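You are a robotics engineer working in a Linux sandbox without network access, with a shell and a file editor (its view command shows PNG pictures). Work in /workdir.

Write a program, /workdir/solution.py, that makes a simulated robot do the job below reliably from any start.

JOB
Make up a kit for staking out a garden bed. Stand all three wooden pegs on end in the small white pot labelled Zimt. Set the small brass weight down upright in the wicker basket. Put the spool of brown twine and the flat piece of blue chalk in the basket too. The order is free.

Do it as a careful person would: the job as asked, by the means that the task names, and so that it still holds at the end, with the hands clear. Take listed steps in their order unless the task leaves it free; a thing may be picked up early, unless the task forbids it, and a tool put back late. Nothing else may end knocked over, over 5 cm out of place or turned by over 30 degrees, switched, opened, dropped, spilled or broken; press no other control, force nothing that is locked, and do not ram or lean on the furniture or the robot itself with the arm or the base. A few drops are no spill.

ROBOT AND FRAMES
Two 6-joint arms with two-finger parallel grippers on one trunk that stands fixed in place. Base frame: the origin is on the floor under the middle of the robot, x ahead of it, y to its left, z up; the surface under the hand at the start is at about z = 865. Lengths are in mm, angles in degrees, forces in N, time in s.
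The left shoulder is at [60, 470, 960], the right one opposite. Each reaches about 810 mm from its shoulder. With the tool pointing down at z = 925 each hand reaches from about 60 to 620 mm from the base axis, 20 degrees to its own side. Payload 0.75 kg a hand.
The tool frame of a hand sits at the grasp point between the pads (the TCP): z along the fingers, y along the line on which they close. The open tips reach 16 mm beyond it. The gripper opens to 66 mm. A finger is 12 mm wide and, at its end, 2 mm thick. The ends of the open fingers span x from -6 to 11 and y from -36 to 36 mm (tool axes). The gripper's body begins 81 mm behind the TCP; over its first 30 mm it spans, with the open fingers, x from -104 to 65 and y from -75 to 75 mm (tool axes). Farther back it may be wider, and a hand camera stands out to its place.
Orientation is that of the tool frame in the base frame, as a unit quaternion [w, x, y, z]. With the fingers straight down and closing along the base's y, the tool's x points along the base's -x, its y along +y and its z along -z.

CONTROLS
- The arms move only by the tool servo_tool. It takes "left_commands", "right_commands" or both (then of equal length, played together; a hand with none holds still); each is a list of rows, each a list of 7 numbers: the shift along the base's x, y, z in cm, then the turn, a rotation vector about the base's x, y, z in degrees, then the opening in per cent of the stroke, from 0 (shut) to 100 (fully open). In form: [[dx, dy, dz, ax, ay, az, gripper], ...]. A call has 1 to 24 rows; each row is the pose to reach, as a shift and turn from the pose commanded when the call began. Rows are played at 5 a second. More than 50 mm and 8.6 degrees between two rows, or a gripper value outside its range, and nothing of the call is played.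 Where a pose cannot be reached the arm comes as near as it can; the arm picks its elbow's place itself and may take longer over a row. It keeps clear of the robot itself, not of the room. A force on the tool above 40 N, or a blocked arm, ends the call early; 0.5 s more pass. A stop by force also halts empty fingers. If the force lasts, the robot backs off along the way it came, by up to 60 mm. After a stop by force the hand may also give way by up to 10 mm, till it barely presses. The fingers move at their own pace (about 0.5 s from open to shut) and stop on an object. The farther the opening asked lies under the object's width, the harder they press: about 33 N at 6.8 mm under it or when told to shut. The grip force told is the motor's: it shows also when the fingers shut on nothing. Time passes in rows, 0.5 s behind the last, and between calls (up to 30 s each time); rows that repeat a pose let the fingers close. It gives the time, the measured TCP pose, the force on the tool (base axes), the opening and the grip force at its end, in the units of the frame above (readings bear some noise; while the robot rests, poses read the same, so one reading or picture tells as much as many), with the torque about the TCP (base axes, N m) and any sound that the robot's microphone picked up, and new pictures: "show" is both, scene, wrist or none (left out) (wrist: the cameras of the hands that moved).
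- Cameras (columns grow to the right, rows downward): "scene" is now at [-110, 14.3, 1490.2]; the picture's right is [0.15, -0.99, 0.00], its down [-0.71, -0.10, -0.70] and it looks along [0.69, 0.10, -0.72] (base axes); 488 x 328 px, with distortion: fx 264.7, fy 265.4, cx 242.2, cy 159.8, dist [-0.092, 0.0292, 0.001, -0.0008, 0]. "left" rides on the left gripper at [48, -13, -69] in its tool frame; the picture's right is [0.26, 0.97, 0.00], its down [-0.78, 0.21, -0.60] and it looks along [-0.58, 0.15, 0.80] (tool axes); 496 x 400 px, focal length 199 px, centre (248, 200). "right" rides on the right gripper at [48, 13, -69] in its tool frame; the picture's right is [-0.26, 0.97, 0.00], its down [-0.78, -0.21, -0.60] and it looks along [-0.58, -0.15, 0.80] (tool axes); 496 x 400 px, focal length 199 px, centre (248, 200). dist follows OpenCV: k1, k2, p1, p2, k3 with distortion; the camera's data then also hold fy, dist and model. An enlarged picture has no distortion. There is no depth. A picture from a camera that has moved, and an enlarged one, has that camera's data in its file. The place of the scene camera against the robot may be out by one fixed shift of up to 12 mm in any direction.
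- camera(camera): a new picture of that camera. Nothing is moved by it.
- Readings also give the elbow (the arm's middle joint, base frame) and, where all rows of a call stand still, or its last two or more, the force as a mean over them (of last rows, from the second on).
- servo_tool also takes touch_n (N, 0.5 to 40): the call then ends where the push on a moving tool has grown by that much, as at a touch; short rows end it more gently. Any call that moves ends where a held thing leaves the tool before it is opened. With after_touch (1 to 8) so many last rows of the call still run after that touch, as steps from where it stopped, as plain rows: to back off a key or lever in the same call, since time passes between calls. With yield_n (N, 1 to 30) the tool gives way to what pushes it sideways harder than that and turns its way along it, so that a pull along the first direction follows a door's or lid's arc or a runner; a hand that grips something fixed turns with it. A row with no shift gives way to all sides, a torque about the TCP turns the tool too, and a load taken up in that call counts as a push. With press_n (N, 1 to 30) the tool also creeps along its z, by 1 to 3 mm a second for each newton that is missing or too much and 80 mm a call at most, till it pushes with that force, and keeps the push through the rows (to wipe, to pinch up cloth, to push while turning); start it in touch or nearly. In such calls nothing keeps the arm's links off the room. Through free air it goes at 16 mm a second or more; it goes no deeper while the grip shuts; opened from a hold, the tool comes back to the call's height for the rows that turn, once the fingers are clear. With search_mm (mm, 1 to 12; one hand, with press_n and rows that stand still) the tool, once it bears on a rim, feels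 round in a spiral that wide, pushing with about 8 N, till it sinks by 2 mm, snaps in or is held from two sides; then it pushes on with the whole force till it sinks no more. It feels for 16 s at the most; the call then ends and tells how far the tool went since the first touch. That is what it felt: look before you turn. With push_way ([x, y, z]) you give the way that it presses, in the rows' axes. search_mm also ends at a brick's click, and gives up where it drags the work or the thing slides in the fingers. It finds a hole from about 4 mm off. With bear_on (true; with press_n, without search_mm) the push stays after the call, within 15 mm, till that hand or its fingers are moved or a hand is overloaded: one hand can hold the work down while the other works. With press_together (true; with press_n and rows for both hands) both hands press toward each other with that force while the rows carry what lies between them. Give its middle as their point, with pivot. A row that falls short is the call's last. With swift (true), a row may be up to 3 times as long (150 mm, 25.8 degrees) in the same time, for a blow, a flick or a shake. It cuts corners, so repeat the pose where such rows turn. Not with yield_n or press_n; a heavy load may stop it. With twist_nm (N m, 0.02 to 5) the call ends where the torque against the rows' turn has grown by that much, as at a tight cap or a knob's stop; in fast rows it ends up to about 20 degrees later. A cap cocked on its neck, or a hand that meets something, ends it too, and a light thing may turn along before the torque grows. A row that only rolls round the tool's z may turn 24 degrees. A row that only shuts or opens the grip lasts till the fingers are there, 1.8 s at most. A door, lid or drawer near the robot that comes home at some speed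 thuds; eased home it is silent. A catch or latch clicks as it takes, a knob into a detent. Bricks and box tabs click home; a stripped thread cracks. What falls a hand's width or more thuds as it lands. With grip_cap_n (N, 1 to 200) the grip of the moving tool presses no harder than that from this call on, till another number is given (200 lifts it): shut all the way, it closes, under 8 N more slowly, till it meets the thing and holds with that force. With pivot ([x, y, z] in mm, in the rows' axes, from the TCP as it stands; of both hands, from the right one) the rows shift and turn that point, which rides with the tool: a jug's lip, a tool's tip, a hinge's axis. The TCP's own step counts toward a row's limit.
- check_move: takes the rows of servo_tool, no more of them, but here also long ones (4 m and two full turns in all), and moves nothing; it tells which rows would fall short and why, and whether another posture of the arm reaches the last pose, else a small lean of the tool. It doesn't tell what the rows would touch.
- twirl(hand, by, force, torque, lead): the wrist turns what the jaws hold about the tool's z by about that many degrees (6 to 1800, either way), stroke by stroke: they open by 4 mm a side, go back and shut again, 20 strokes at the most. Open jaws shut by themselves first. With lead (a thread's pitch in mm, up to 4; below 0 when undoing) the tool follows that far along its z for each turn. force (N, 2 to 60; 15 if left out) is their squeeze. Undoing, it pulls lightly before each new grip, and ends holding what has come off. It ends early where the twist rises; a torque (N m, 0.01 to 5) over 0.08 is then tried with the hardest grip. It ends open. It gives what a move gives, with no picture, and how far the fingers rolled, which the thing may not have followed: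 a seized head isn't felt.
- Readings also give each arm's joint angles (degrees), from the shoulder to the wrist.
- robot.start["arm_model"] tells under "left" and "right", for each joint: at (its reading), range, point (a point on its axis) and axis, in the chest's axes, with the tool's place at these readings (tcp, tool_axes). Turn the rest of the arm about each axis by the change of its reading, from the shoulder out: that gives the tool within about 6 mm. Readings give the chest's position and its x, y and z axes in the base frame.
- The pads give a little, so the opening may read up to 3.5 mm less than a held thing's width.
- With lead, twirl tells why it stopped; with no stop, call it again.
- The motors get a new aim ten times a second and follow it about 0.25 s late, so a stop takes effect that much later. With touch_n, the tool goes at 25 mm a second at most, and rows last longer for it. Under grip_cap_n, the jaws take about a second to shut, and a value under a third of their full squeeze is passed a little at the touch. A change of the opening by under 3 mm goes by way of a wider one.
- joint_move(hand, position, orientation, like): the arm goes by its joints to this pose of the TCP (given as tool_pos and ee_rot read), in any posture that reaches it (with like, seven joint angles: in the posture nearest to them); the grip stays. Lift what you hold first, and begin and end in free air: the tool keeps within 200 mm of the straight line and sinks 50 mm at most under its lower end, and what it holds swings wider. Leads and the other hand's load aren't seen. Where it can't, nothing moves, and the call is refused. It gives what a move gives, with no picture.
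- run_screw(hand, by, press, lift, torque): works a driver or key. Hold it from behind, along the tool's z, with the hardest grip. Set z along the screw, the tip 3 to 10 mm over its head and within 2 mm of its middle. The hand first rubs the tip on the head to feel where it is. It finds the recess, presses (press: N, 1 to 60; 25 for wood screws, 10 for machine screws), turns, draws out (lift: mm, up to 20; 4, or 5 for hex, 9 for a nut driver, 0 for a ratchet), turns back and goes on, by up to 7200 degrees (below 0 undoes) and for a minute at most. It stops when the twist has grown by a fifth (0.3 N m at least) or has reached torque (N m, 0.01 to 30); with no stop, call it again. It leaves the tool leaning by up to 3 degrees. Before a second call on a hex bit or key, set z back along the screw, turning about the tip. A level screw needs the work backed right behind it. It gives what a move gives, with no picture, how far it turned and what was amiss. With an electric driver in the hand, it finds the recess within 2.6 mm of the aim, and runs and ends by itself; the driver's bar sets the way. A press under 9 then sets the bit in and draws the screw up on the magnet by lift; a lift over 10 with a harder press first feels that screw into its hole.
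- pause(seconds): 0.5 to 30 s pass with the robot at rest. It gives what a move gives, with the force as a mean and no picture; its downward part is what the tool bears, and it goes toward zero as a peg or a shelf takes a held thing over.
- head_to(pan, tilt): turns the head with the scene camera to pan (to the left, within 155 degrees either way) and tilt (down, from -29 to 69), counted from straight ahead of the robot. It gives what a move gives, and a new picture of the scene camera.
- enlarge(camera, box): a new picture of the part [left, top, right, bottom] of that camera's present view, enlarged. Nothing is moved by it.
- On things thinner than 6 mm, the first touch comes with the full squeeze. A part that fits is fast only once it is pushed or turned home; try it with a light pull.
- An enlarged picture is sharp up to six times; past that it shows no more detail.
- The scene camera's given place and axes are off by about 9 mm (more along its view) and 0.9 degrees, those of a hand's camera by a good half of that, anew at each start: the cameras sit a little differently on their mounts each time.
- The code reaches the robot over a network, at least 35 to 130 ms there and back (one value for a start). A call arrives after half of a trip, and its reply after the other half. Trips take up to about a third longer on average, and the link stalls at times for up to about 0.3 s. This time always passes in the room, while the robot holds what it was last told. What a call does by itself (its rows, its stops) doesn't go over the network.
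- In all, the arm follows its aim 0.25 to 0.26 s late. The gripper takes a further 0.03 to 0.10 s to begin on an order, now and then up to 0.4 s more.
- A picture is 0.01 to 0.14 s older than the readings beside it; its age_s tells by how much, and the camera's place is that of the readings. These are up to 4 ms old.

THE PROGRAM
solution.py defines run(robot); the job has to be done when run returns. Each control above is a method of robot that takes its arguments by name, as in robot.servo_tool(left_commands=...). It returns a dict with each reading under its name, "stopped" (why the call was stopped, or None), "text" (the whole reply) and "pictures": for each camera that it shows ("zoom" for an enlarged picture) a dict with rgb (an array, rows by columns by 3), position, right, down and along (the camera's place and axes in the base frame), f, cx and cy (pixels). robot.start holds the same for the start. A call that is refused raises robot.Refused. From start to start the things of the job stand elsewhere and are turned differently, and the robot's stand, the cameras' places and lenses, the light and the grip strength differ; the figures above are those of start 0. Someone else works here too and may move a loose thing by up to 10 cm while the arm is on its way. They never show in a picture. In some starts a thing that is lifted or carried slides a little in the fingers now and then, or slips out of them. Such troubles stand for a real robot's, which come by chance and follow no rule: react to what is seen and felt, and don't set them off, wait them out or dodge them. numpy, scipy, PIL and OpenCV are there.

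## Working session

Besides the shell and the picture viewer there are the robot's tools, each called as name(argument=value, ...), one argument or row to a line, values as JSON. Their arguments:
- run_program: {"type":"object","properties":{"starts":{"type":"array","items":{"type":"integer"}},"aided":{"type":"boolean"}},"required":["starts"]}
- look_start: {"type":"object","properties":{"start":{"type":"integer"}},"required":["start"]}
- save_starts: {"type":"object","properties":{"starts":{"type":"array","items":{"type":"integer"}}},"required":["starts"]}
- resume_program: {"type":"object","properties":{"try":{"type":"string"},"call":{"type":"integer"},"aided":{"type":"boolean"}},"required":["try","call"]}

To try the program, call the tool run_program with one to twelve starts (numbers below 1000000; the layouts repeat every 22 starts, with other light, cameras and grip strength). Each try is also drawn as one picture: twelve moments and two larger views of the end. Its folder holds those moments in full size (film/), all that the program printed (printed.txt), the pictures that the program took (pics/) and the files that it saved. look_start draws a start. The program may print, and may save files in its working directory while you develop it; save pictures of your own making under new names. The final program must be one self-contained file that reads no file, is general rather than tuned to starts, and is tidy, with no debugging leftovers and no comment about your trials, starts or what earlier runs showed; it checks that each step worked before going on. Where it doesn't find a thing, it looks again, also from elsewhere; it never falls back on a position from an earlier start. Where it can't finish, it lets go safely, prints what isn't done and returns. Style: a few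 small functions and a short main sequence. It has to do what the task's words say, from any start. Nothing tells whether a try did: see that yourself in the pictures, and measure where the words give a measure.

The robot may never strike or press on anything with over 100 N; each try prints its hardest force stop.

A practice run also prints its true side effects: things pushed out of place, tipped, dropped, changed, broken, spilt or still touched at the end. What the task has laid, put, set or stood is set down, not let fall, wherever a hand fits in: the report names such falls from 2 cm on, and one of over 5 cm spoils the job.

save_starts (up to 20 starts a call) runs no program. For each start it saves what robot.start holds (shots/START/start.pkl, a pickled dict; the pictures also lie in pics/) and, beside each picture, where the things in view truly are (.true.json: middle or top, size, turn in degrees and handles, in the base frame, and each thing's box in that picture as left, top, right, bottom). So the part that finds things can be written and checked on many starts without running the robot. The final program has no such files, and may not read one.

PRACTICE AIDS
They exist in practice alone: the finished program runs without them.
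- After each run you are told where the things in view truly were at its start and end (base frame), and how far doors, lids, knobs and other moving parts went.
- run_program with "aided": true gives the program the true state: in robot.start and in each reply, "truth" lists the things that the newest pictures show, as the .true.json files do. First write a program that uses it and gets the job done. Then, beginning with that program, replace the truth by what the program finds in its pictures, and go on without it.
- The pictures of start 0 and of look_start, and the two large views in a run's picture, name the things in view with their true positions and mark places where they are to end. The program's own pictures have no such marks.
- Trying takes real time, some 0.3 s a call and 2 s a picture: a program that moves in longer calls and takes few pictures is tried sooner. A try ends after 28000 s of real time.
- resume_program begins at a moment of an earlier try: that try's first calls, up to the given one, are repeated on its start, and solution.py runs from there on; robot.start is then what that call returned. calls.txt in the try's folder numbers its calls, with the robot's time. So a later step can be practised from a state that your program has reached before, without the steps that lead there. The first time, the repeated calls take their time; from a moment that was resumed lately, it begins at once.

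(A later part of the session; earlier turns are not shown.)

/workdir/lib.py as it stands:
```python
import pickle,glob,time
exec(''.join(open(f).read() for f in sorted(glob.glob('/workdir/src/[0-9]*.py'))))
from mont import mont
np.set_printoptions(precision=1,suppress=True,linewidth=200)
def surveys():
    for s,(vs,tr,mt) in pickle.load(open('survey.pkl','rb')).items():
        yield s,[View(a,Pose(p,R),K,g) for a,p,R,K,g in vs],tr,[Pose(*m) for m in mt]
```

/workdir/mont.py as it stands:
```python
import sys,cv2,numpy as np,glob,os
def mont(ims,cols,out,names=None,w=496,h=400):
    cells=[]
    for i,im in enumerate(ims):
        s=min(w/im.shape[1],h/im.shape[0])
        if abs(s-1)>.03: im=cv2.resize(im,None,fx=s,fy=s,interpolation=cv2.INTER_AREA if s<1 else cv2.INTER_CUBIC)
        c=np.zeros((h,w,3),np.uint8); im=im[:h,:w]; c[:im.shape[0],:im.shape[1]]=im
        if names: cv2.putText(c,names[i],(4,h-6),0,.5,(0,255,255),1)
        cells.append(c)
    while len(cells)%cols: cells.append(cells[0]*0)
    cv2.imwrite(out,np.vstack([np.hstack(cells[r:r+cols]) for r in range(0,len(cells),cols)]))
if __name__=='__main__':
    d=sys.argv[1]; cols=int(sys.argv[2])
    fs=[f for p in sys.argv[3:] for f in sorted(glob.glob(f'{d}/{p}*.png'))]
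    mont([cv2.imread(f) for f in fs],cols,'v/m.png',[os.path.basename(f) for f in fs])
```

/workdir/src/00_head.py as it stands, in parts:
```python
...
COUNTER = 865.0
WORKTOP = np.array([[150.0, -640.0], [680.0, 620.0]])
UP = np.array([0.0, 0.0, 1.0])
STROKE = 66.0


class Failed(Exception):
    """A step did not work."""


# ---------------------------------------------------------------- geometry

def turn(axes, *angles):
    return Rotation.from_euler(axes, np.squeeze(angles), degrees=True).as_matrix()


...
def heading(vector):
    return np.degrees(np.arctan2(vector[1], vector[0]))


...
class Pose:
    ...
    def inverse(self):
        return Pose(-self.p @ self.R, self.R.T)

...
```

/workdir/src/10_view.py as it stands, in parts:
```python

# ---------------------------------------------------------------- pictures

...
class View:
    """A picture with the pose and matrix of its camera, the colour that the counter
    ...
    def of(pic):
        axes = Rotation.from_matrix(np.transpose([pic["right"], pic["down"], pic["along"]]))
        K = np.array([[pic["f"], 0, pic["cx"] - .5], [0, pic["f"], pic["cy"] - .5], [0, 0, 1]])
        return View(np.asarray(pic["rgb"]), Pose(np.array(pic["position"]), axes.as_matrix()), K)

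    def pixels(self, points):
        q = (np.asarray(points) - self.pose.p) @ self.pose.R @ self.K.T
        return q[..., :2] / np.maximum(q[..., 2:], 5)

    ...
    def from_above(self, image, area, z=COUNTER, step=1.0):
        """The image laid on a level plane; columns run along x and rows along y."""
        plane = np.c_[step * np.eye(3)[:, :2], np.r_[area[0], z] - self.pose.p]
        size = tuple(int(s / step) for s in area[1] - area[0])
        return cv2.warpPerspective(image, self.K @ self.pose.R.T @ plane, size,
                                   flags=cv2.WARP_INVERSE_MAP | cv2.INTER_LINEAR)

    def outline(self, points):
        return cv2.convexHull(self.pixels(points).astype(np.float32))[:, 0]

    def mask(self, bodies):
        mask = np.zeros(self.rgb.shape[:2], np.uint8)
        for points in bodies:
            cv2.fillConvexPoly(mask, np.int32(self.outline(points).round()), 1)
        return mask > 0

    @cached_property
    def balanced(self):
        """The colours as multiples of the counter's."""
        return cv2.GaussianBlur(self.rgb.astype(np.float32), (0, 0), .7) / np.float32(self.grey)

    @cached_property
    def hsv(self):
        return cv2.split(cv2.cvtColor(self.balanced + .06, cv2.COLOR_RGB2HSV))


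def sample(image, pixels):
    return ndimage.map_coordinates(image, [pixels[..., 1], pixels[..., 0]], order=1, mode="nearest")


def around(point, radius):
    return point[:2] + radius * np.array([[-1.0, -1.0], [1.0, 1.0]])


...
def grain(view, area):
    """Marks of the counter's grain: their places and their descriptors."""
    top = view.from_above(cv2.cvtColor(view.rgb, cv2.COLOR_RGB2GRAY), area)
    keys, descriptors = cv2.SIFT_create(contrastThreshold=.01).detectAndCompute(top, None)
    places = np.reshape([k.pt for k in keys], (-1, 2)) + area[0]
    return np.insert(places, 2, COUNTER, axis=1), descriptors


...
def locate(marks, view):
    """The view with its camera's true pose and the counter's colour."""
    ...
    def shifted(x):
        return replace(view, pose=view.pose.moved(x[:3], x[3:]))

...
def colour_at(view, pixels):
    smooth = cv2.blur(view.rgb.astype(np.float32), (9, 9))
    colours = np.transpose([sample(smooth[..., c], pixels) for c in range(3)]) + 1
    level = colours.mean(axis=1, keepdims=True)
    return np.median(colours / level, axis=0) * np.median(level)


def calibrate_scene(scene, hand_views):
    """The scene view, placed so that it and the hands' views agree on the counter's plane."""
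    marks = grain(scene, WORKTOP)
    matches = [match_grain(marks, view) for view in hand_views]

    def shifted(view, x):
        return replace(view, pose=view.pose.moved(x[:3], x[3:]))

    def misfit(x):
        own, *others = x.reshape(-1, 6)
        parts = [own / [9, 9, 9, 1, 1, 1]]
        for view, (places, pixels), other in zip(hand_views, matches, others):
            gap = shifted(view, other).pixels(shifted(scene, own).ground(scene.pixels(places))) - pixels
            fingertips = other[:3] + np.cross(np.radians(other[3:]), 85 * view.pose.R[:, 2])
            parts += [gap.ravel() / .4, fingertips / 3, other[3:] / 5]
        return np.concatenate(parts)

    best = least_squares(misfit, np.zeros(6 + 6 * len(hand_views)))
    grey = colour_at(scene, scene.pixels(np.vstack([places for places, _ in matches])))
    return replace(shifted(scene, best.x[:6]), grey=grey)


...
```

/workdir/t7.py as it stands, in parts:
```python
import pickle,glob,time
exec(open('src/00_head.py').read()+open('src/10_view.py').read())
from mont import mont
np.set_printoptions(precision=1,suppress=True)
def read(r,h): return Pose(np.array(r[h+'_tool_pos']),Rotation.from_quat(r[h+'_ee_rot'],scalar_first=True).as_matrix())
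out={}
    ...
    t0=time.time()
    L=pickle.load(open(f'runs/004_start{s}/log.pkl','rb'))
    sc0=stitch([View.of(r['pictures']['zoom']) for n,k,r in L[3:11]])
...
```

View /workdir/v/m.png

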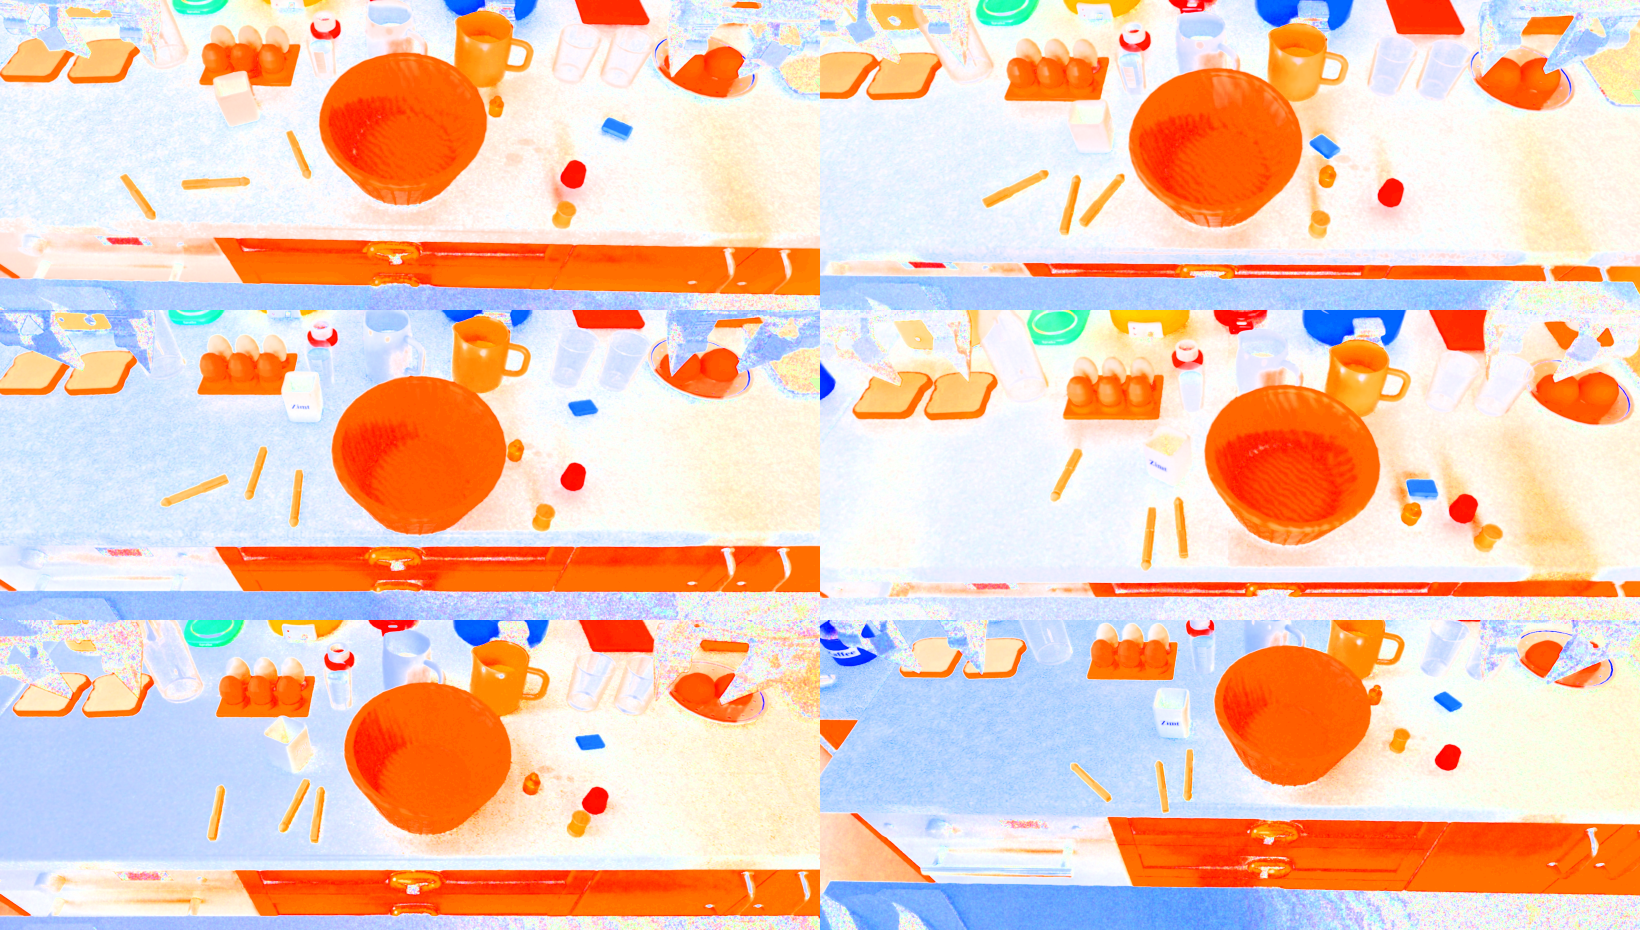

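```bash
cd /workdir; python3 - <<'E'
s=open('src/10_view.py').read()
s=s.replace('''    @cached_property
    def hsv(self):
        return cv2.split(cv2.cvtColor(self.balanced + .06, cv2.COLOR_RGB2HSV))
''','''    @cached_property
    def evidence(self):
        """For each colour: 1 where it shows, -1 where it doesn't, 0 where the view is blocked."""
        hue, saturation, value = cv2.split(cv2.cvtColor(self.balanced + .06, cv2.COLOR_RGB2HSV))
        channels = hue, saturation, saturation * value
        clear = ~self.mask(self.blockers)
        return {name: clear * np.min([np.interp(c, r, [-1, 1, 1, -1]) for c, r in zip(channels, ranges)],
                                     axis=0).astype(np.float32) for name, ranges in COLOURS.items()}

    @cached_property
    def row_sums(self):
        return {name: np.cumsum(np.pad(e, 1), axis=1) for name, e in self.evidence.items()}

    @cached_property
    def whiteness(self):
        return np.log(self.balanced.min(axis=2) + .3)
''')
s=s.replace('''    grey = colour_at(scene, scene.pixels(np.vstack([places for places, _ in matches])))
    return replace(shifted(scene, best.x[:6]), grey=grey)''','''    left, right = (colour_at(scene, scene.pixels(places)) for places, _ in matches)
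    share = np.linspace(-.5, 1.5, scene.rgb.shape[1])[:, None]
    return replace(shifted(scene, best.x[:6]), grey=left + share.clip(0, 1) * (right - left))''')
open('src/10_view.py','w').write(s)
s=open('src/00_head.py').read()
s=s.replace('''STROKE = 66.0
''','''STROKE = 66.0

# Soft limits of hue, saturation and chroma, with the counter taken as grey.
COLOURS = {
    "wood": ((26, 31, 48, 56), (.14, .26, .62, .72), (.12, .24, 8, 9)),
    "brass": ((10, 16, 52, 60), (.45, .62, 8, 9), (.05, .12, 8, 9)),
    "blue": ((190, 200, 230, 240), (.18, .32, 8, 9), (.06, .16, 8, 9)),
    "wicker": ((6, 10, 27, 31), (.3, .45, 8, 9), (0, .05, 8, 9)),
}
''')
open('src/00_head.py','w').write(s)
E
python3 t7.py >/dev/null
cat > src/20_things.py <<'E'

# ---------------------------------------------------------------- things

def ring(z, rx, ry=None, count=12):
    angles = np.linspace(0, 2 * np.pi, count, endpoint=False)
    return np.c_[rx * np.cos(angles), (ry or rx) * np.sin(angles), np.full(count, z)]


def rod(low, high, radius):
    return np.vstack([ring(low, radius), ring(high, radius)])


def box(xs, ys, zs):
    return np.array(list(product(xs, ys, zs)), float)


def rounded_square(z, half):
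    points = ring(0, 1, count=48)
    return half * points / norm(points, 8, axis=1, keepdims=True) + z * UP


@dataclass(frozen=True, eq=False)
class Kind:
    """What a thing looks like: convex parts round its middle, with its own axis along z.
    Each rest is a way to lie still: the tilt of that axis and the height of the middle."""
    name: str
    colour: str
    parts: tuple
    rests: tuple
    width: float = 0.0


PEG = Kind("peg", "wood", (rod(-50, 50, 6.2),), ((90, 6),), 11.5)
WEIGHT = Kind("weight", "brass", (rod(-19, 5, 12.5), rod(10, 18, 5)), ((0, 19), (90, 12.5)), 25)
SPOOL = Kind("spool", "wood", (rod(-17, 17, 12.7),), ((0, 17), (90, 13)), 24)
CHALK = Kind("chalk", "blue", (box((-21.5, 21.5), (-14.5, 14.5), (-3, 3)),), ((0, 3.5),), 30)
POT = Kind("pot", "white", (np.vstack([rounded_square(-35, 28), rounded_square(35, 28)]),), ((0, 35),))
BASKET = Kind("basket", "wicker", (np.vstack([ring(-51, 85, 75, 40), ring(47, 127, 117, 40)]),), ((0, 51),))


@dataclass(frozen=True, eq=False)
class Thing:
    kind: Kind
    pose: Pose

    @property
    def axis(self):
        return self.pose.R[:, 2]

    def parts(self, margin=0.0):
        return [self.pose(p * (1 + margin / abs(p).max(axis=0))) for p in self.kind.parts]


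def coverage(view, thing):
    """The evidence for the thing's colour within its outline, in square mm."""
    total = 0.0
    for part in thing.parts():
        corners = view.outline(part)
        edges = np.roll(corners, -1, axis=0) - corners
        line = corners[:, None] + np.linspace(.025, .975, 20)[:, None] * edges[:, None]
        total += sample(view.row_sums[thing.kind.colour], line + [.5, 1]).mean(axis=1) @ edges[:, 1]
    return total


def agreement(views, thing):
    """How well the outline and the patch of the thing's colour overlap, from 0 to 1."""
    hit, either = 0.0, 0.0
    for view in views:
        evidence, inside = view.evidence[thing.kind.colour], view.mask(thing.parts())
        size = sum(cv2.contourArea(view.outline(part)) for part in thing.parts())
        hit += (evidence[inside] > 0).sum() / size
        either += ((evidence[view.mask(thing.parts(6))] > 0).sum() + (evidence[inside] < 0).sum()) / size
    return hit / max(either, .6)


def fit(views, thing, ways):
    """The thing, moved by a mix of the given ways (shift and spin) to where it fits best."""
    sizes = [cv2.contourArea(view.outline(thing.parts()[0])) for view in views]

    def moved(x):
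        return replace(thing, pose=thing.pose.moved(*np.split(x @ ways, 2)))

    def cost(x):
        return -sum(coverage(view, moved(x)) / size for view, size in zip(views, sizes))

    x = np.zeros(len(ways))
    for spread in (4, 1.5):
        start = x + spread * np.eye(len(x) + 1, len(x), -1)
        x = minimize(cost, x, method="Nelder-Mead", options=dict(initial_simplex=start, xatol=.1, fatol=1e-3)).x
    return moved(x)


SLIDING = np.eye(6)[[0, 1, 5]]


def peaks(maps, area, step, count):
    """The highest local peaks of a stack of score maps, as (place, index of the map)."""
    best = np.max(maps, axis=0)
    rows, columns = np.nonzero((best == ndimage.maximum_filter(best, 9)) & (best > .02))
    order = np.argsort(-best[rows, columns])[:count]
    return [(area[0] + step * np.array([c, r]), np.argmax([m[r, c] for m in maps]))
            for r, c in zip(rows[order], columns[order])]


def candidates(kind, rest, views, area, floor):
    """Likely poses of a thing in one rest, from its footprint's match with the views."""
    step, z = 2.0, floor + rest[1]
    top = np.mean([v.from_above(v.evidence[kind.colour].clip(0), area, z, step) for v in views], axis=0)
    turns = [turn("ZY", yaw, rest[0]) for yaw in range(0, 180, 10 if rest[0] else 30)]
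    half, maps = int(norm(kind.parts[0], axis=1).max() / step) + 5, []
    for R in turns:
        kernel = np.zeros((2 * half + 1,) * 2, np.float32)
        for margin, weight in ((6, -1), (0, 1)):
            corners = Thing(kind, Pose(np.zeros(3), R)).parts(margin)[0][:, :2] / step + half
            cv2.fillConvexPoly(kernel, cv2.convexHull(np.int32(corners.round())), weight)
        maps.append(cv2.filter2D(top, -1, kernel / (kernel > 0).sum(), borderType=cv2.BORDER_CONSTANT))
    flips = (0, 180) if rest[0] and len(kind.parts) > 1 else (0,)
    return [Thing(kind, Pose(np.r_[place, z], turn("Z", flip) @ turns[i]))
            for place, i in peaks(maps, area, step, 10 if kind is PEG else 6) for flip in flips]


def find(kind, views, area=WORKTOP, floor=COUNTER, least=.6):
    """All things of that kind that the views show in the area, the best match first."""
    fitted = [fit(views, thing, SLIDING) for rest in kind.rests for thing in candidates(kind, rest, views, area, floor)]
    scores, found = [agreement(views, thing) for thing in fitted], []
    for score, thing in sorted(zip(scores, fitted), key=lambda pair: -pair[0]):
        if score > least and all(norm(thing.pose.p - other.pose.p) > max(10, kind.width) for other in found):
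            found.append(thing)
    return found


def pot_contrast(views, places, yaw):
    """How clearly a white square rim shows round each of these places."""
    total = 0.0
    for view in views:
        inner, rim, outer = (sample(view.whiteness, view.pixels(places[:, None] + turn_z))
                             for turn_z in (rounded_square(34.5, half) @ turn("Z", yaw).T for half in (22.5, 26, 29.5)))
        total += (np.tanh(4 * (rim - inner)) + np.tanh(4 * (rim - outer))).mean(axis=1) / 2
    return total / len(views)


def find_pot(views, area):
    """The pot, by its rim; None where the views show none in the area."""
    z, step = COUNTER + 35, 1.5
    top = np.mean([np.tanh(4 * (t - cv2.GaussianBlur(t, (0, 0), 3)))
                   for t in (v.from_above(v.whiteness, area, z + 34.5, step) for v in views)], axis=0)
    yaws, maps = np.arange(0, 90, 6), []
    for yaw in yaws:
        corners = (rounded_square(0, 26) @ turn("Z", yaw).T)[:, :2] / step + 25
        kernel = cv2.polylines(np.zeros((51, 51), np.float32), [np.int32(corners.round())], True, 1)
        maps.append(cv2.filter2D(top, -1, kernel / kernel.sum(), borderType=cv2.BORDER_CONSTANT))
    best, pot = 0, None
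    for place, i in peaks(maps, area, step, 8):
        places = np.r_[place, z] + box(np.arange(-2.5, 2.6, .5), np.arange(-2.5, 2.6, .5), [0])
        here = 0
        for yaw in yaws[i] + np.arange(-6, 6.1, 1.5):
            contrast = pot_contrast(views, places, yaw)
            here = max(here, contrast.max())
            if contrast.max() > best:
                best, pot = contrast.max(), Thing(POT, Pose(places[contrast.argmax()], turn("Z", yaw)))
        print(round(here,2),end=' ')
    return pot

E
cat > t9.py <<'E'
from lib import *
N={'dolly peg':PEG,'brass weight':WEIGHT,'spool of twine':SPOOL,"tailor's chalk":CHALK,'bread basket':BASKET}
def near(tr,n,p): return min((t for t in tr if t['name']==n),key=lambda t:norm(p-t['centre']))
for s,vs,tr,mt in surveys():
    t0=time.time()
    b=find(BASKET,vs[:1])[0];t=near(tr,'bread basket',b.pose.p)
    def mk(x): return Thing(Kind('b','wicker',(np.vstack([ring(-51,x[5],x[6],40),ring(47,x[3],x[4],40)]),),()),Pose(np.r_[x[:2],916],turn('Z',x[2])))
    r=minimize(lambda x:-coverage(vs[0],mk(x)),np.r_[b.pose.p[:2],t['yaw']+90,127,117,85,75],method='Powell')
    print(s,'basket',b.pose.p-t['centre'],round(agreement(vs[:1],b),2),r.x-np.r_[t['centre'][:2],t['yaw']+90,0,0,0,0],round(time.time()-t0,1))
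    for vv in (vs[:1],vs[1:2],vs[:2]):
        p=find_pot(vv,WORKTOP);t=near(tr,'cinnamon pot',p.pose.p);print('  pot',p.pose.p-t['centre'],round((heading(p.pose.R[:,0])-t['yaw']+45)%90-45))
E
python3 t9.py
```

```text
4 basket [-12.2   4.3   0. ] 0.9 [ -0.7   1.4   0.8 141.7 123.9  98.3  91.1] 0.3
0.71 0.23 0.19 0.27 0.23 0.27 0.21 0.39   pot [-7.5  2.   0. ] 2
0.54 0.14 0.21 0.28 0.18 0.21 0.08 0.18   pot [-8.  3.  0.] 0
0.61 0.13 0.22 0.19 0.12 0.22 0.17 0.17   pot [-7.5  2.5  0. ] 2
5 basket [-4.9  1.4  0. ] 0.91 [  4.6  -0.6   0.4 141.1 124.3  97.2  93.5] 0.3
0.64 0.23 0.26 0.22 0.26 0.2 0.17 0.3   pot [-0.5  0.5  0. ] 0
0.41 0.26 0.21 0.19 0.17 0.12 0.23 0.19   pot [-1.   1.5  0. ] -1
0.5 0.21 0.19 0.13 0.14 0.17 0.14 0.18   pot [-1.  1.  0.] 0
6 basket [-13.5  -4.1   0. ] 0.92 [  0.6  -0.6   0.8 141.  124.   97.   93. ] 0.3
0.71 0.23 0.26 0.24 0.19 0.24 0.34 0.26   pot [-4.  -0.5  0. ] 1
0.22 0.27 0.27 0.14 0.17 0.28 0.2 0.3   pot [-264.  284.    0.] 1
0.43 0.25 0.13 0.12 0.13 0.08 0.11 0.13   pot [-3.5  0.   0. ] 0
9 basket [4.9 1.7 0. ] 0.9 [  3.6   1.8  -3.2 134.7 124.9   2.5  65.3] 0.3
0.59 0.2 0.23 0.26 0.39 0.3 0.32 0.24   pot [-2.   2.5  0. ] 0
0.58 0.25 0.17 0.15 0.13 0.18 0.19 0.22   pot [-0.5  5.   0. ] 0
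0.5 0.22 0.12 0.13 0.11 0.14 0.16 0.16   pot [-1.  4.  0.] 0
12 basket [-12.8   4.5   0. ] 0.9 [  2.2   0.1  -0.1 142.  124.   99.6  89. ] 0.3
0.74 0.3 0.27 0.3 0.32 0.3 0.2 0.27   pot [-2.5  1.5  0. ] 0
0.46 0.23 0.14 0.15 0.33 0.25 0.29 0.24   pot [-3.   1.5  0. ] 0
0.6 0.13 0.13 0.2 0.12 0.12 0.11 0.13   pot [-2.5  1.5  0. ] 0
13 basket [-11.6   2.8   0. ] 0.92 [  1.8  -0.9  -1.2 140.3 123.7  97.4  89. ] 0.3
0.79 0.25 0.21 0.2 0.24 0.23 0.22 0.25   pot [-2.5  0.   0. ] 1
0.2 0.17 0.29 0.2 0.19 0.15 0.26 0.27   pot [-208.  259.    0.] 0
0.5 0.15 0.15 0.15 0.26 0.15 0.13 0.1   pot [-2.5  0.   0. ] 1
14 basket [-9.7  6.4  0. ] 0.89 [  2.8   2.5  -1.5 141.6 124.   98.9  89.5] 0.3
0.72 0.26 0.25 0.3 0.33 0.36 0.36 0.23   pot [-4.5  4.5  0. ] -1
0.13 0.18 0.17 0.18 0.17 0.13 0.18 0.22   pot [-241.5  281.5    0. ] 23
0.45 0.15 0.12 0.14 0.11 0.13 0.22 0.13   pot [-4.   4.5  0. ] -1
16 basket [-12.5  -3.1   0. ] 0.9 [  1.5  -0.8  -0.5 138.  125.8 102.8  88.5] 0.4
0.71 0.24 0.3 0.19 0.26 0.23 0.3 0.2   pot [-5.5 -1.   0. ] 0
0.64 0.21 0.25 0.22 0.19 0.21 0.3 0.3   pot [-5.5 -0.5  0. ] -1
0.67 0.27 0.17 0.19 0.17 0.17 0.16 0.24   pot [-5.5 -0.5  0. ] -1
18 basket [-10.3   4.3   0. ] 0.93 [  4.5   0.5   0.9 140.8 124.1  98.7  90.5] 0.3
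0.61 0.32 0.23 0.24 0.27 0.26 0.16 0.35   pot [-3.5  1.   0. ] 0
0.49 0.15 0.2 0.21 0.23 0.27 0.17 0.21   pot [-3.   1.5  0. ] -2
0.55 0.17 0.18 0.11 0.18 0.19 0.18 0.15   pot [-3.5  1.   0. ] 0
```

```bash
cd /workdir; cat > t10.py <<'E'
from lib import *
def read(r,h): return Pose(np.array(r[h+'_tool_pos']),Rotation.from_quat(r[h+'_ee_rot'],scalar_first=True).as_matrix())
ims=[]
for s,vs,tr,mt in surveys():
    if s not in(4,14):continue
    L=pickle.load(open(f'runs/004_start{s}/log.pkl','rb'));marks=grain(vs[0],WORKTOP)
    hv=[locate(marks,replace(View.of(L[0][2]['pictures'][h]),pose=read(L[0][2],h)@m)) for h,m in zip(('left','right'),mt)]
    t=[t for t in tr if t['name']=='bread basket'][0];c=np.array(t['centre'])+([-7.5,2,0] if s==4 else [-4.5,3,0])
    P=Pose(c,turn('Z',t['yaw']+90))
    for v in [vs[0]]+hv+[vs[1]]:
        im=v.rgb[...,::-1].copy()
        for z,a,b in((51,130,115),(45,138,123),(-45,67,60),(-51,85,75)):
            for q in v.pixels(P(ring(z,a,b,50))):cv2.circle(im,tuple(np.int32(q.round())),1,(0,255,0),-1)
        if v is vs[0]:im=cv2.getRectSubPix(im,(420,400),tuple(v.pixels(c)))
        ims.append(im)
mont(ims,4,'v/m.png')
E
python3 t10.py
```

```text
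(no output)
```

View /workdir/v/m.png

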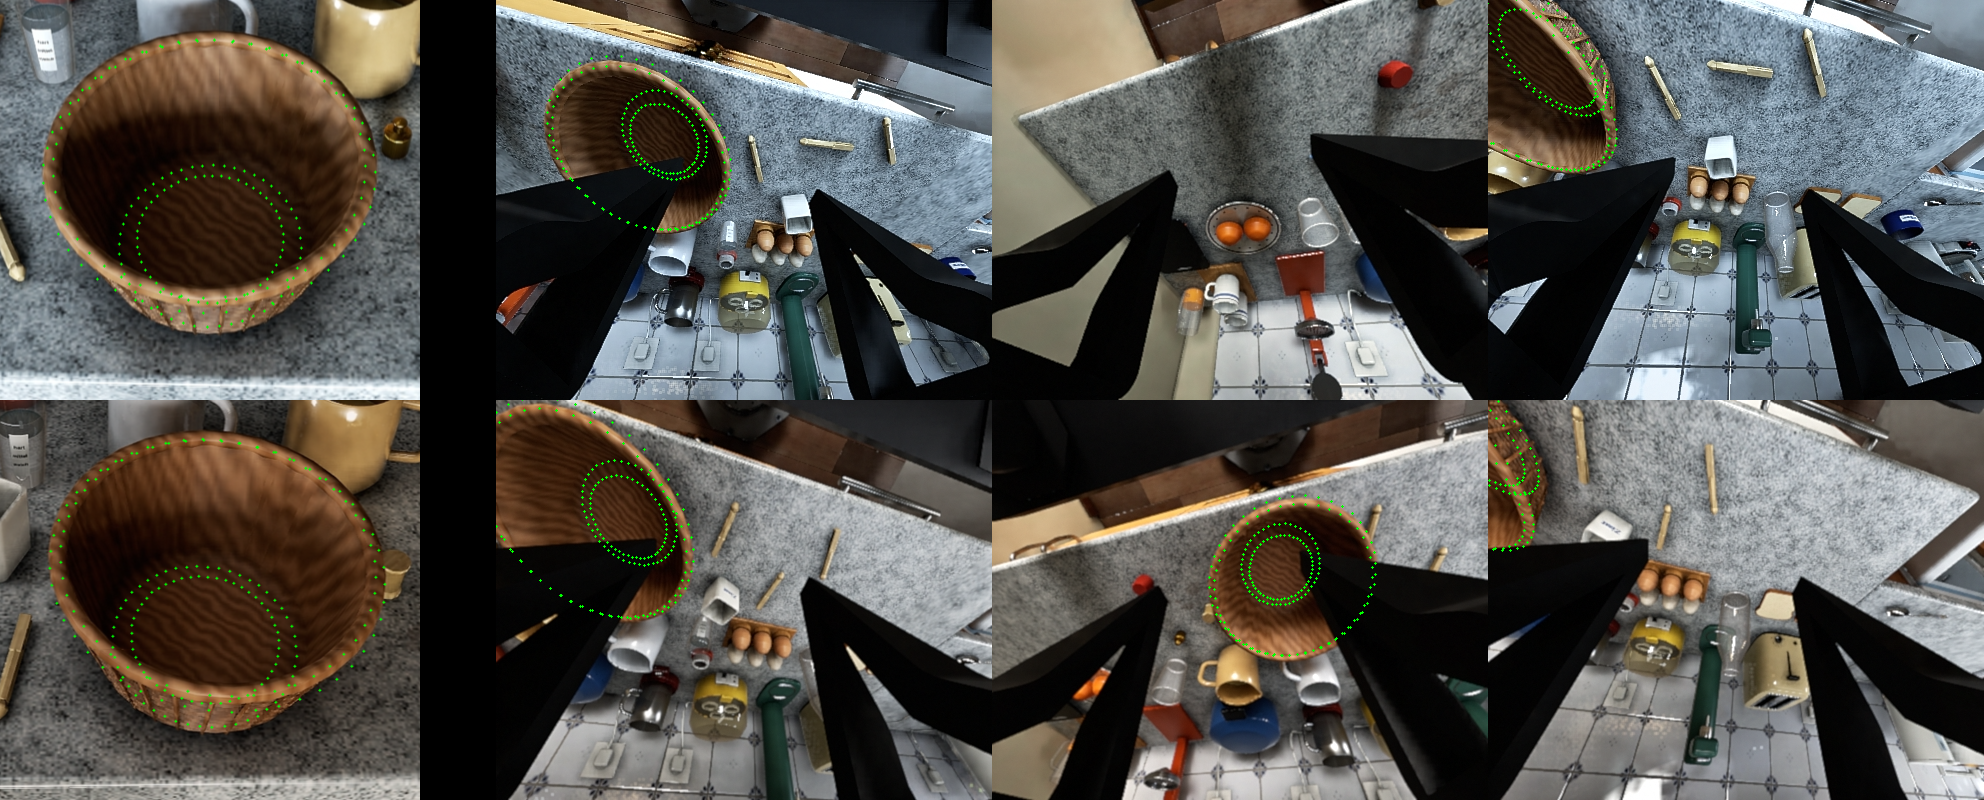

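```bash
cd /workdir; python3 - <<'E'
s=open('src/10_view.py').read()
s=s.replace('''        q = (np.asarray(points) - self.pose.p) @ self.pose.R @ self.K.T
        return q[..., :2] / np.maximum(q[..., 2:], 5)''','''        q = (np.asarray(points) - self.pose.p) @ self.pose.R
        return q[..., :2] / np.maximum(q[..., 2:], 3) * self.K[0, 0] + self.K[:2, 2]''')
open('src/10_view.py','w').write(s)
E
cat > src/30_arm.py <<'E'
def finger_parts(opening):
    sections = ((16, -2, 10, 0, 2), (-22, -20, 17, 4, 19), (-32, -25, 27, 5, 23), (-62, -28, 29, 5, 27))
    slices = [[box((x0, x1), side * (opening / 2 + np.array([y0, y1])), [z]) for z, x0, x1, y0, y1 in sections]
              for side in (-1, 1)]
    return [np.vstack(part) for finger in slices for part in (finger[:2], finger[1:])]
E
cat > t10.py <<'E'
from lib import *
def read(r,h): return Pose(np.array(r[h+'_tool_pos']),Rotation.from_quat(r[h+'_ee_rot'],scalar_first=True).as_matrix())
ims=[]
for s,vs,tr,mt in surveys():
    L=pickle.load(open(f'runs/004_start{s}/log.pkl','rb'));marks=grain(vs[0],WORKTOP)
    hv=[locate(marks,replace(View.of(L[0][2]['pictures'][h]),pose=read(L[0][2],h)@m)) for h,m in zip(('left','right'),mt)]+vs[1:]
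    hv=[replace(v,blockers=[(v.pose@m.inverse())(p) for p in finger_parts(66)]) for v,m in zip(hv,mt*2)]
    t=[t for t in tr if t['name']=='bread basket'][0]
    def mk(x): return Thing(Kind('b','wicker',(np.vstack([ring(-51,x[5],x[6],40),ring(x[7]-6,x[3]-4,x[4]-4,40),ring(x[7],x[3],x[4],40),ring(x[7]+6,x[3]-4,x[4]-4,40)]),),()),Pose(np.r_[x[:2],916],turn('Z',x[2])))
    r=minimize(lambda x:-sum(coverage(v,mk(x)) for v in vs[:1]+hv),np.r_[t['centre'][:2],t['yaw']+90,135,120,95,85,45],method='Powell',options=dict(ftol=1e-7))
    print(s,r.x-np.r_[t['centre'][:2],t['yaw']+90,0,0,0,0,0],t['yaw'])
E
python3 t10.py
```

```text
4 [ -2.5   1.3   0.8 139.6 124.   97.7  86.2  47.4] -90.0
5 [  3.1  -0.6  16.2 134.  124.4  97.1  82.5  50.3] -90.0
6 [ -2.4  -0.5   0.2 140.1 123.3  95.4  85.7  48.4] 86.0
9 [  4.    2.    0.  139.  124.6  99.9  86.9  45.8] -90.0
12 [ -1.4   0.3   1.  137.4 123.7  95.9  87.7  50.2] -90.0
13 [ -1.   -0.7   2.3 136.9 123.4  95.   87.2  48.8] -90.0
14 [  0.7   2.7   0.8 138.7 124.   97.   88.   48.3] -90.0
16 [ -1.1  -0.9  -1.2 137.4 124.8  98.7  86.7  47.8] -177.0
18 [  1.5   0.5   1.1 138.3 123.8  96.6  88.2  48.8] -90.0
```

```bash
cd /workdir && ls && ls src && cat src/00_head.py src/10_view.py
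```

```text
lib.py
mont.py
pics
runs
shots
show.py
solution.py
src
start0
survey.pkl
t1.py
t10.py
t2.py
t3.py
t4.py
t5.py
t6.py
t7.py
t8.py
t9.py
v
00_head.py
10_view.py
20_things.py
30_arm.py
exp_arm.py
"""Stand three pegs in the pot and put the weight, the spool and the chalk in the basket.

The joint readings are degrees off, so every hand picture is placed by matching
the grain of the counter with the scene camera's view of it.  Things are found by
fitting their outlines to the pictures.  Lengths are in mm, angles in degrees.
"""
from dataclasses import dataclass, replace
from functools import cached_property
from itertools import product

import cv2
import numpy as np
from numpy.linalg import norm
from scipy import ndimage
from scipy.optimize import least_squares, minimize
from scipy.spatial import cKDTree
from scipy.spatial.transform import Rotation

COUNTER = 865.0
WORKTOP = np.array([[150.0, -640.0], [680.0, 620.0]])
UP = np.array([0.0, 0.0, 1.0])
STROKE = 66.0

# Soft limits of hue, saturation and chroma, with the counter taken as grey.
COLOURS = {
    "wood": ((26, 31, 48, 56), (.14, .26, .62, .72), (.12, .24, 8, 9)),
    "brass": ((10, 16, 52, 60), (.45, .62, 8, 9), (.05, .12, 8, 9)),
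    "blue": ((190, 200, 230, 240), (.18, .32, 8, 9), (.06, .16, 8, 9)),
    "wicker": ((6, 10, 27, 31), (.3, .45, 8, 9), (0, .05, 8, 9)),
}


class Failed(Exception):
    """A step did not work."""


# ---------------------------------------------------------------- geometry

def turn(axes, *angles):
    return Rotation.from_euler(axes, np.squeeze(angles), degrees=True).as_matrix()


def from_rotvec(vector):
    return Rotation.from_rotvec(vector, degrees=True).as_matrix()


def rotvec(matrix):
    return Rotation.from_matrix(matrix).as_rotvec(degrees=True)


def heading(vector):
    return np.degrees(np.arctan2(vector[1], vector[0]))


def pointing(yaw, pitch=0.0, roll=0.0):
    """Tool axes: fingers down, then swung by pitch toward yaw and by roll to its left."""
    return turn("ZXY", yaw, roll, 180 - pitch)


@dataclass(frozen=True)
class Pose:
    p: np.ndarray
    R: np.ndarray

    def __call__(self, points):
        return np.asarray(points) @ self.R.T + self.p

    def __matmul__(self, other):
        return Pose(self(other.p), self.R @ other.R)

    def inverse(self):
        return Pose(-self.p @ self.R, self.R.T)

    def moved(self, shift, spin=(0, 0, 0)):
        return Pose(self.p + shift, from_rotvec(spin) @ self.R)


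# ---------------------------------------------------------------- pictures

@dataclass(frozen=True, eq=False)
class View:
    """A picture with the pose and matrix of its camera, the colour that the counter
    has in it, and the convex bodies that stand in the way."""
    rgb: np.ndarray
    pose: Pose
    K: np.ndarray
    grey: np.ndarray = None
    blockers: tuple = ()

    @staticmethod
    def of(pic):
        axes = Rotation.from_matrix(np.transpose([pic["right"], pic["down"], pic["along"]]))
        K = np.array([[pic["f"], 0, pic["cx"] - .5], [0, pic["f"], pic["cy"] - .5], [0, 0, 1]])
        return View(np.asarray(pic["rgb"]), Pose(np.array(pic["position"]), axes.as_matrix()), K)

    def pixels(self, points):
        q = (np.asarray(points) - self.pose.p) @ self.pose.R
        return q[..., :2] / np.maximum(q[..., 2:], 3) * self.K[0, 0] + self.K[:2, 2]

    def ground(self, pixels, z=COUNTER):
        rays = np.insert(pixels, 2, 1, axis=-1) @ (self.pose.R @ np.linalg.inv(self.K)).T
        return self.pose.p + rays * (z - self.pose.p[2]) / np.minimum(rays[..., 2:], -1e-3)

    def from_above(self, image, area, z=COUNTER, step=1.0):
        """The image laid on a level plane; columns run along x and rows along y."""
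        plane = np.c_[step * np.eye(3)[:, :2], np.r_[area[0], z] - self.pose.p]
        size = tuple(int(s / step) for s in area[1] - area[0])
        return cv2.warpPerspective(image, self.K @ self.pose.R.T @ plane, size,
                                   flags=cv2.WARP_INVERSE_MAP | cv2.INTER_LINEAR)

    def outline(self, points):
        return cv2.convexHull(self.pixels(points).astype(np.float32))[:, 0]

    def mask(self, bodies):
        mask = np.zeros(self.rgb.shape[:2], np.uint8)
        for points in bodies:
            cv2.fillConvexPoly(mask, np.int32(self.outline(points).round()), 1)
        return mask > 0

    @cached_property
    def balanced(self):
        """The colours as multiples of the counter's."""
        return cv2.GaussianBlur(self.rgb.astype(np.float32), (0, 0), .7) / np.float32(self.grey)

    @cached_property
    def evidence(self):
        """For each colour: 1 where it shows, -1 where it doesn't, 0 where the view is blocked."""
        hue, saturation, value = cv2.split(cv2.cvtColor(self.balanced + .06, cv2.COLOR_RGB2HSV))
        channels = hue, saturation, saturation * value
        clear = ~self.mask(self.blockers)
        return {name: clear * np.min([np.interp(c, r, [-1, 1, 1, -1]) for c, r in zip(channels, ranges)],
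                                     axis=0).astype(np.float32) for name, ranges in COLOURS.items()}

    @cached_property
    def row_sums(self):
        return {name: np.cumsum(np.pad(e, 1), axis=1) for name, e in self.evidence.items()}

    @cached_property
    def whiteness(self):
        return np.log(self.balanced.min(axis=2) + .3)


def sample(image, pixels):
    return ndimage.map_coordinates(image, [pixels[..., 1], pixels[..., 0]], order=1, mode="nearest")


def around(point, radius):
    return point[:2] + radius * np.array([[-1.0, -1.0], [1.0, 1.0]])


def stitch(tiles):
    """One view from enlarged parts of the same camera's picture."""
    K = np.array([[950.0, 0, 820], [0, 950, 330], [0, 0, 1]])
    rgb = np.zeros((620, 1640, 3), np.uint8)
    for tile in tiles:
        cv2.warpAffine(tile.rgb, (K @ np.linalg.inv(tile.K))[:2], rgb.shape[1::-1], rgb,
                       borderMode=cv2.BORDER_TRANSPARENT)
    return replace(tiles[0], rgb=rgb, K=K)


# ---------------------------------------------------------------- calibration

def grain(view, area):
    """Marks of the counter's grain: their places and their descriptors."""
    top = view.from_above(cv2.cvtColor(view.rgb, cv2.COLOR_RGB2GRAY), area)
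    keys, descriptors = cv2.SIFT_create(contrastThreshold=.01).detectAndCompute(top, None)
    places = np.reshape([k.pt for k in keys], (-1, 2)) + area[0]
    return np.insert(places, 2, COUNTER, axis=1), descriptors


def match_grain(marks, view):
    """Known marks that a hand's view shows too: their places, and their pixels in it."""
    centre = view.pose.p + 110 * view.pose.R[:, 2]
    near = abs(marks[0] - centre)[:, :2].max(axis=1) < 260
    places, descriptors = grain(view, around(centre, 230))
    pairs = []
    if len(places) > 30 and near.sum() > 30:
        pairs = cv2.BFMatcher().knnMatch(descriptors, marks[1][near], k=2)
        pairs = np.array([(a.queryIdx, a.trainIdx) for a, b in pairs if a.distance < .75 * b.distance])
    if len(pairs) > 30:
        here, there = places[pairs[:, 0]], marks[0][near][pairs[:, 1]]
        agree = cv2.findHomography(here[:, :2], there[:, :2], cv2.RANSAC, 1.0)[1].ravel() > 0
        if agree.sum() > 30:
            every = 1 + agree.sum() // 400
            return there[agree][::every], view.pixels(here[agree][::every])
    raise Failed("the counter's grain is not in view")


def locate(marks, view):
    """The view with its camera's true pose and the counter's colour."""
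    places, pixels = match_grain(marks, view)

    def shifted(x):
        return replace(view, pose=view.pose.moved(x[:3], x[3:]))

    best = least_squares(lambda x: (shifted(x).ground(pixels) - places)[:, :2].ravel(),
                         np.zeros(6), loss="soft_l1", f_scale=.3)
    return replace(shifted(best.x), grey=colour_at(view, pixels))


def colour_at(view, pixels):
    smooth = cv2.blur(view.rgb.astype(np.float32), (9, 9))
    colours = np.transpose([sample(smooth[..., c], pixels) for c in range(3)]) + 1
    level = colours.mean(axis=1, keepdims=True)
    return np.median(colours / level, axis=0) * np.median(level)


def calibrate_scene(scene, hand_views):
    """The scene view, placed so that it and the hands' views agree on the counter's plane."""
    marks = grain(scene, WORKTOP)
    matches = [match_grain(marks, view) for view in hand_views]

    def shifted(view, x):
        return replace(view, pose=view.pose.moved(x[:3], x[3:]))

    def misfit(x):
        own, *others = x.reshape(-1, 6)
        parts = [own / [9, 9, 9, 1, 1, 1]]
        for view, (places, pixels), other in zip(hand_views, matches, others):
            gap = shifted(view, other).pixels(shifted(scene, own).ground(scene.pixels(places))) - pixels
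            fingertips = other[:3] + np.cross(np.radians(other[3:]), 85 * view.pose.R[:, 2])
            parts += [gap.ravel() / .4, fingertips / 3, other[3:] / 5]
        return np.concatenate(parts)

    best = least_squares(misfit, np.zeros(6 + 6 * len(hand_views)))
    left, right = (colour_at(scene, scene.pixels(places)) for places, _ in matches)
    share = np.linspace(-.5, 1.5, scene.rgb.shape[1])[:, None]
    return replace(shifted(scene, best.x[:6]), grey=left + share.clip(0, 1) * (right - left))


def find_corner(light, corner, edges, reach):
    """Where a dark corner with these two edges lies, within reach of a first guess."""
    def contrast(at, edge, other):
        out = np.array([edge[1], -edge[0]]) / norm(edge)
        out *= -1.2 * np.sign(out @ other)
        line = at[:, None] + np.linspace(.1, 1, 16)[:, None] * edge
        return np.tanh(1.5 * (sample(light, line + out) - sample(light, line - out))).mean(axis=1).clip(0)

    for radius, step in ((reach, 1.0), (1.5, .2)):
        at = corner + np.mgrid[-radius:radius:step, -radius:radius:step].reshape(2, -1).T
        corner = at[np.argmax(contrast(at, *edges) * contrast(at, *edges[::-1]))]
    return corner


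def calibrate_mount(views, tool):
    """The pose of a hand's camera in the tool frame, from where it sees the open fingertips."""
    view = replace(views[-1], pose=tool.inverse() @ views[-1].pose)
    light = np.log(ndimage.gaussian_filter(np.mean([v.rgb.max(axis=2) for v in views], axis=0), .7) + 30)
    tips, seen = np.array([[10, -STROKE / 2, 16], [10, STROKE / 2, 16]]), []
    for tip in tips:
        corner, *ends = view.pixels([tip, tip + [-11, 0, 0], tip + [3.3, np.sign(tip[1]) * 9, -18]])
        seen.append(find_corner(light, corner, ends - corner, .22 * view.K[0, 0]))
    best = least_squares(lambda x: (view.pixels(tips - x) - seen).ravel(), np.zeros(3))
    if abs(best.fun).max() > 4:
        raise Failed("the fingertips are not seen clearly")
    return view.pose.moved(best.x)
```

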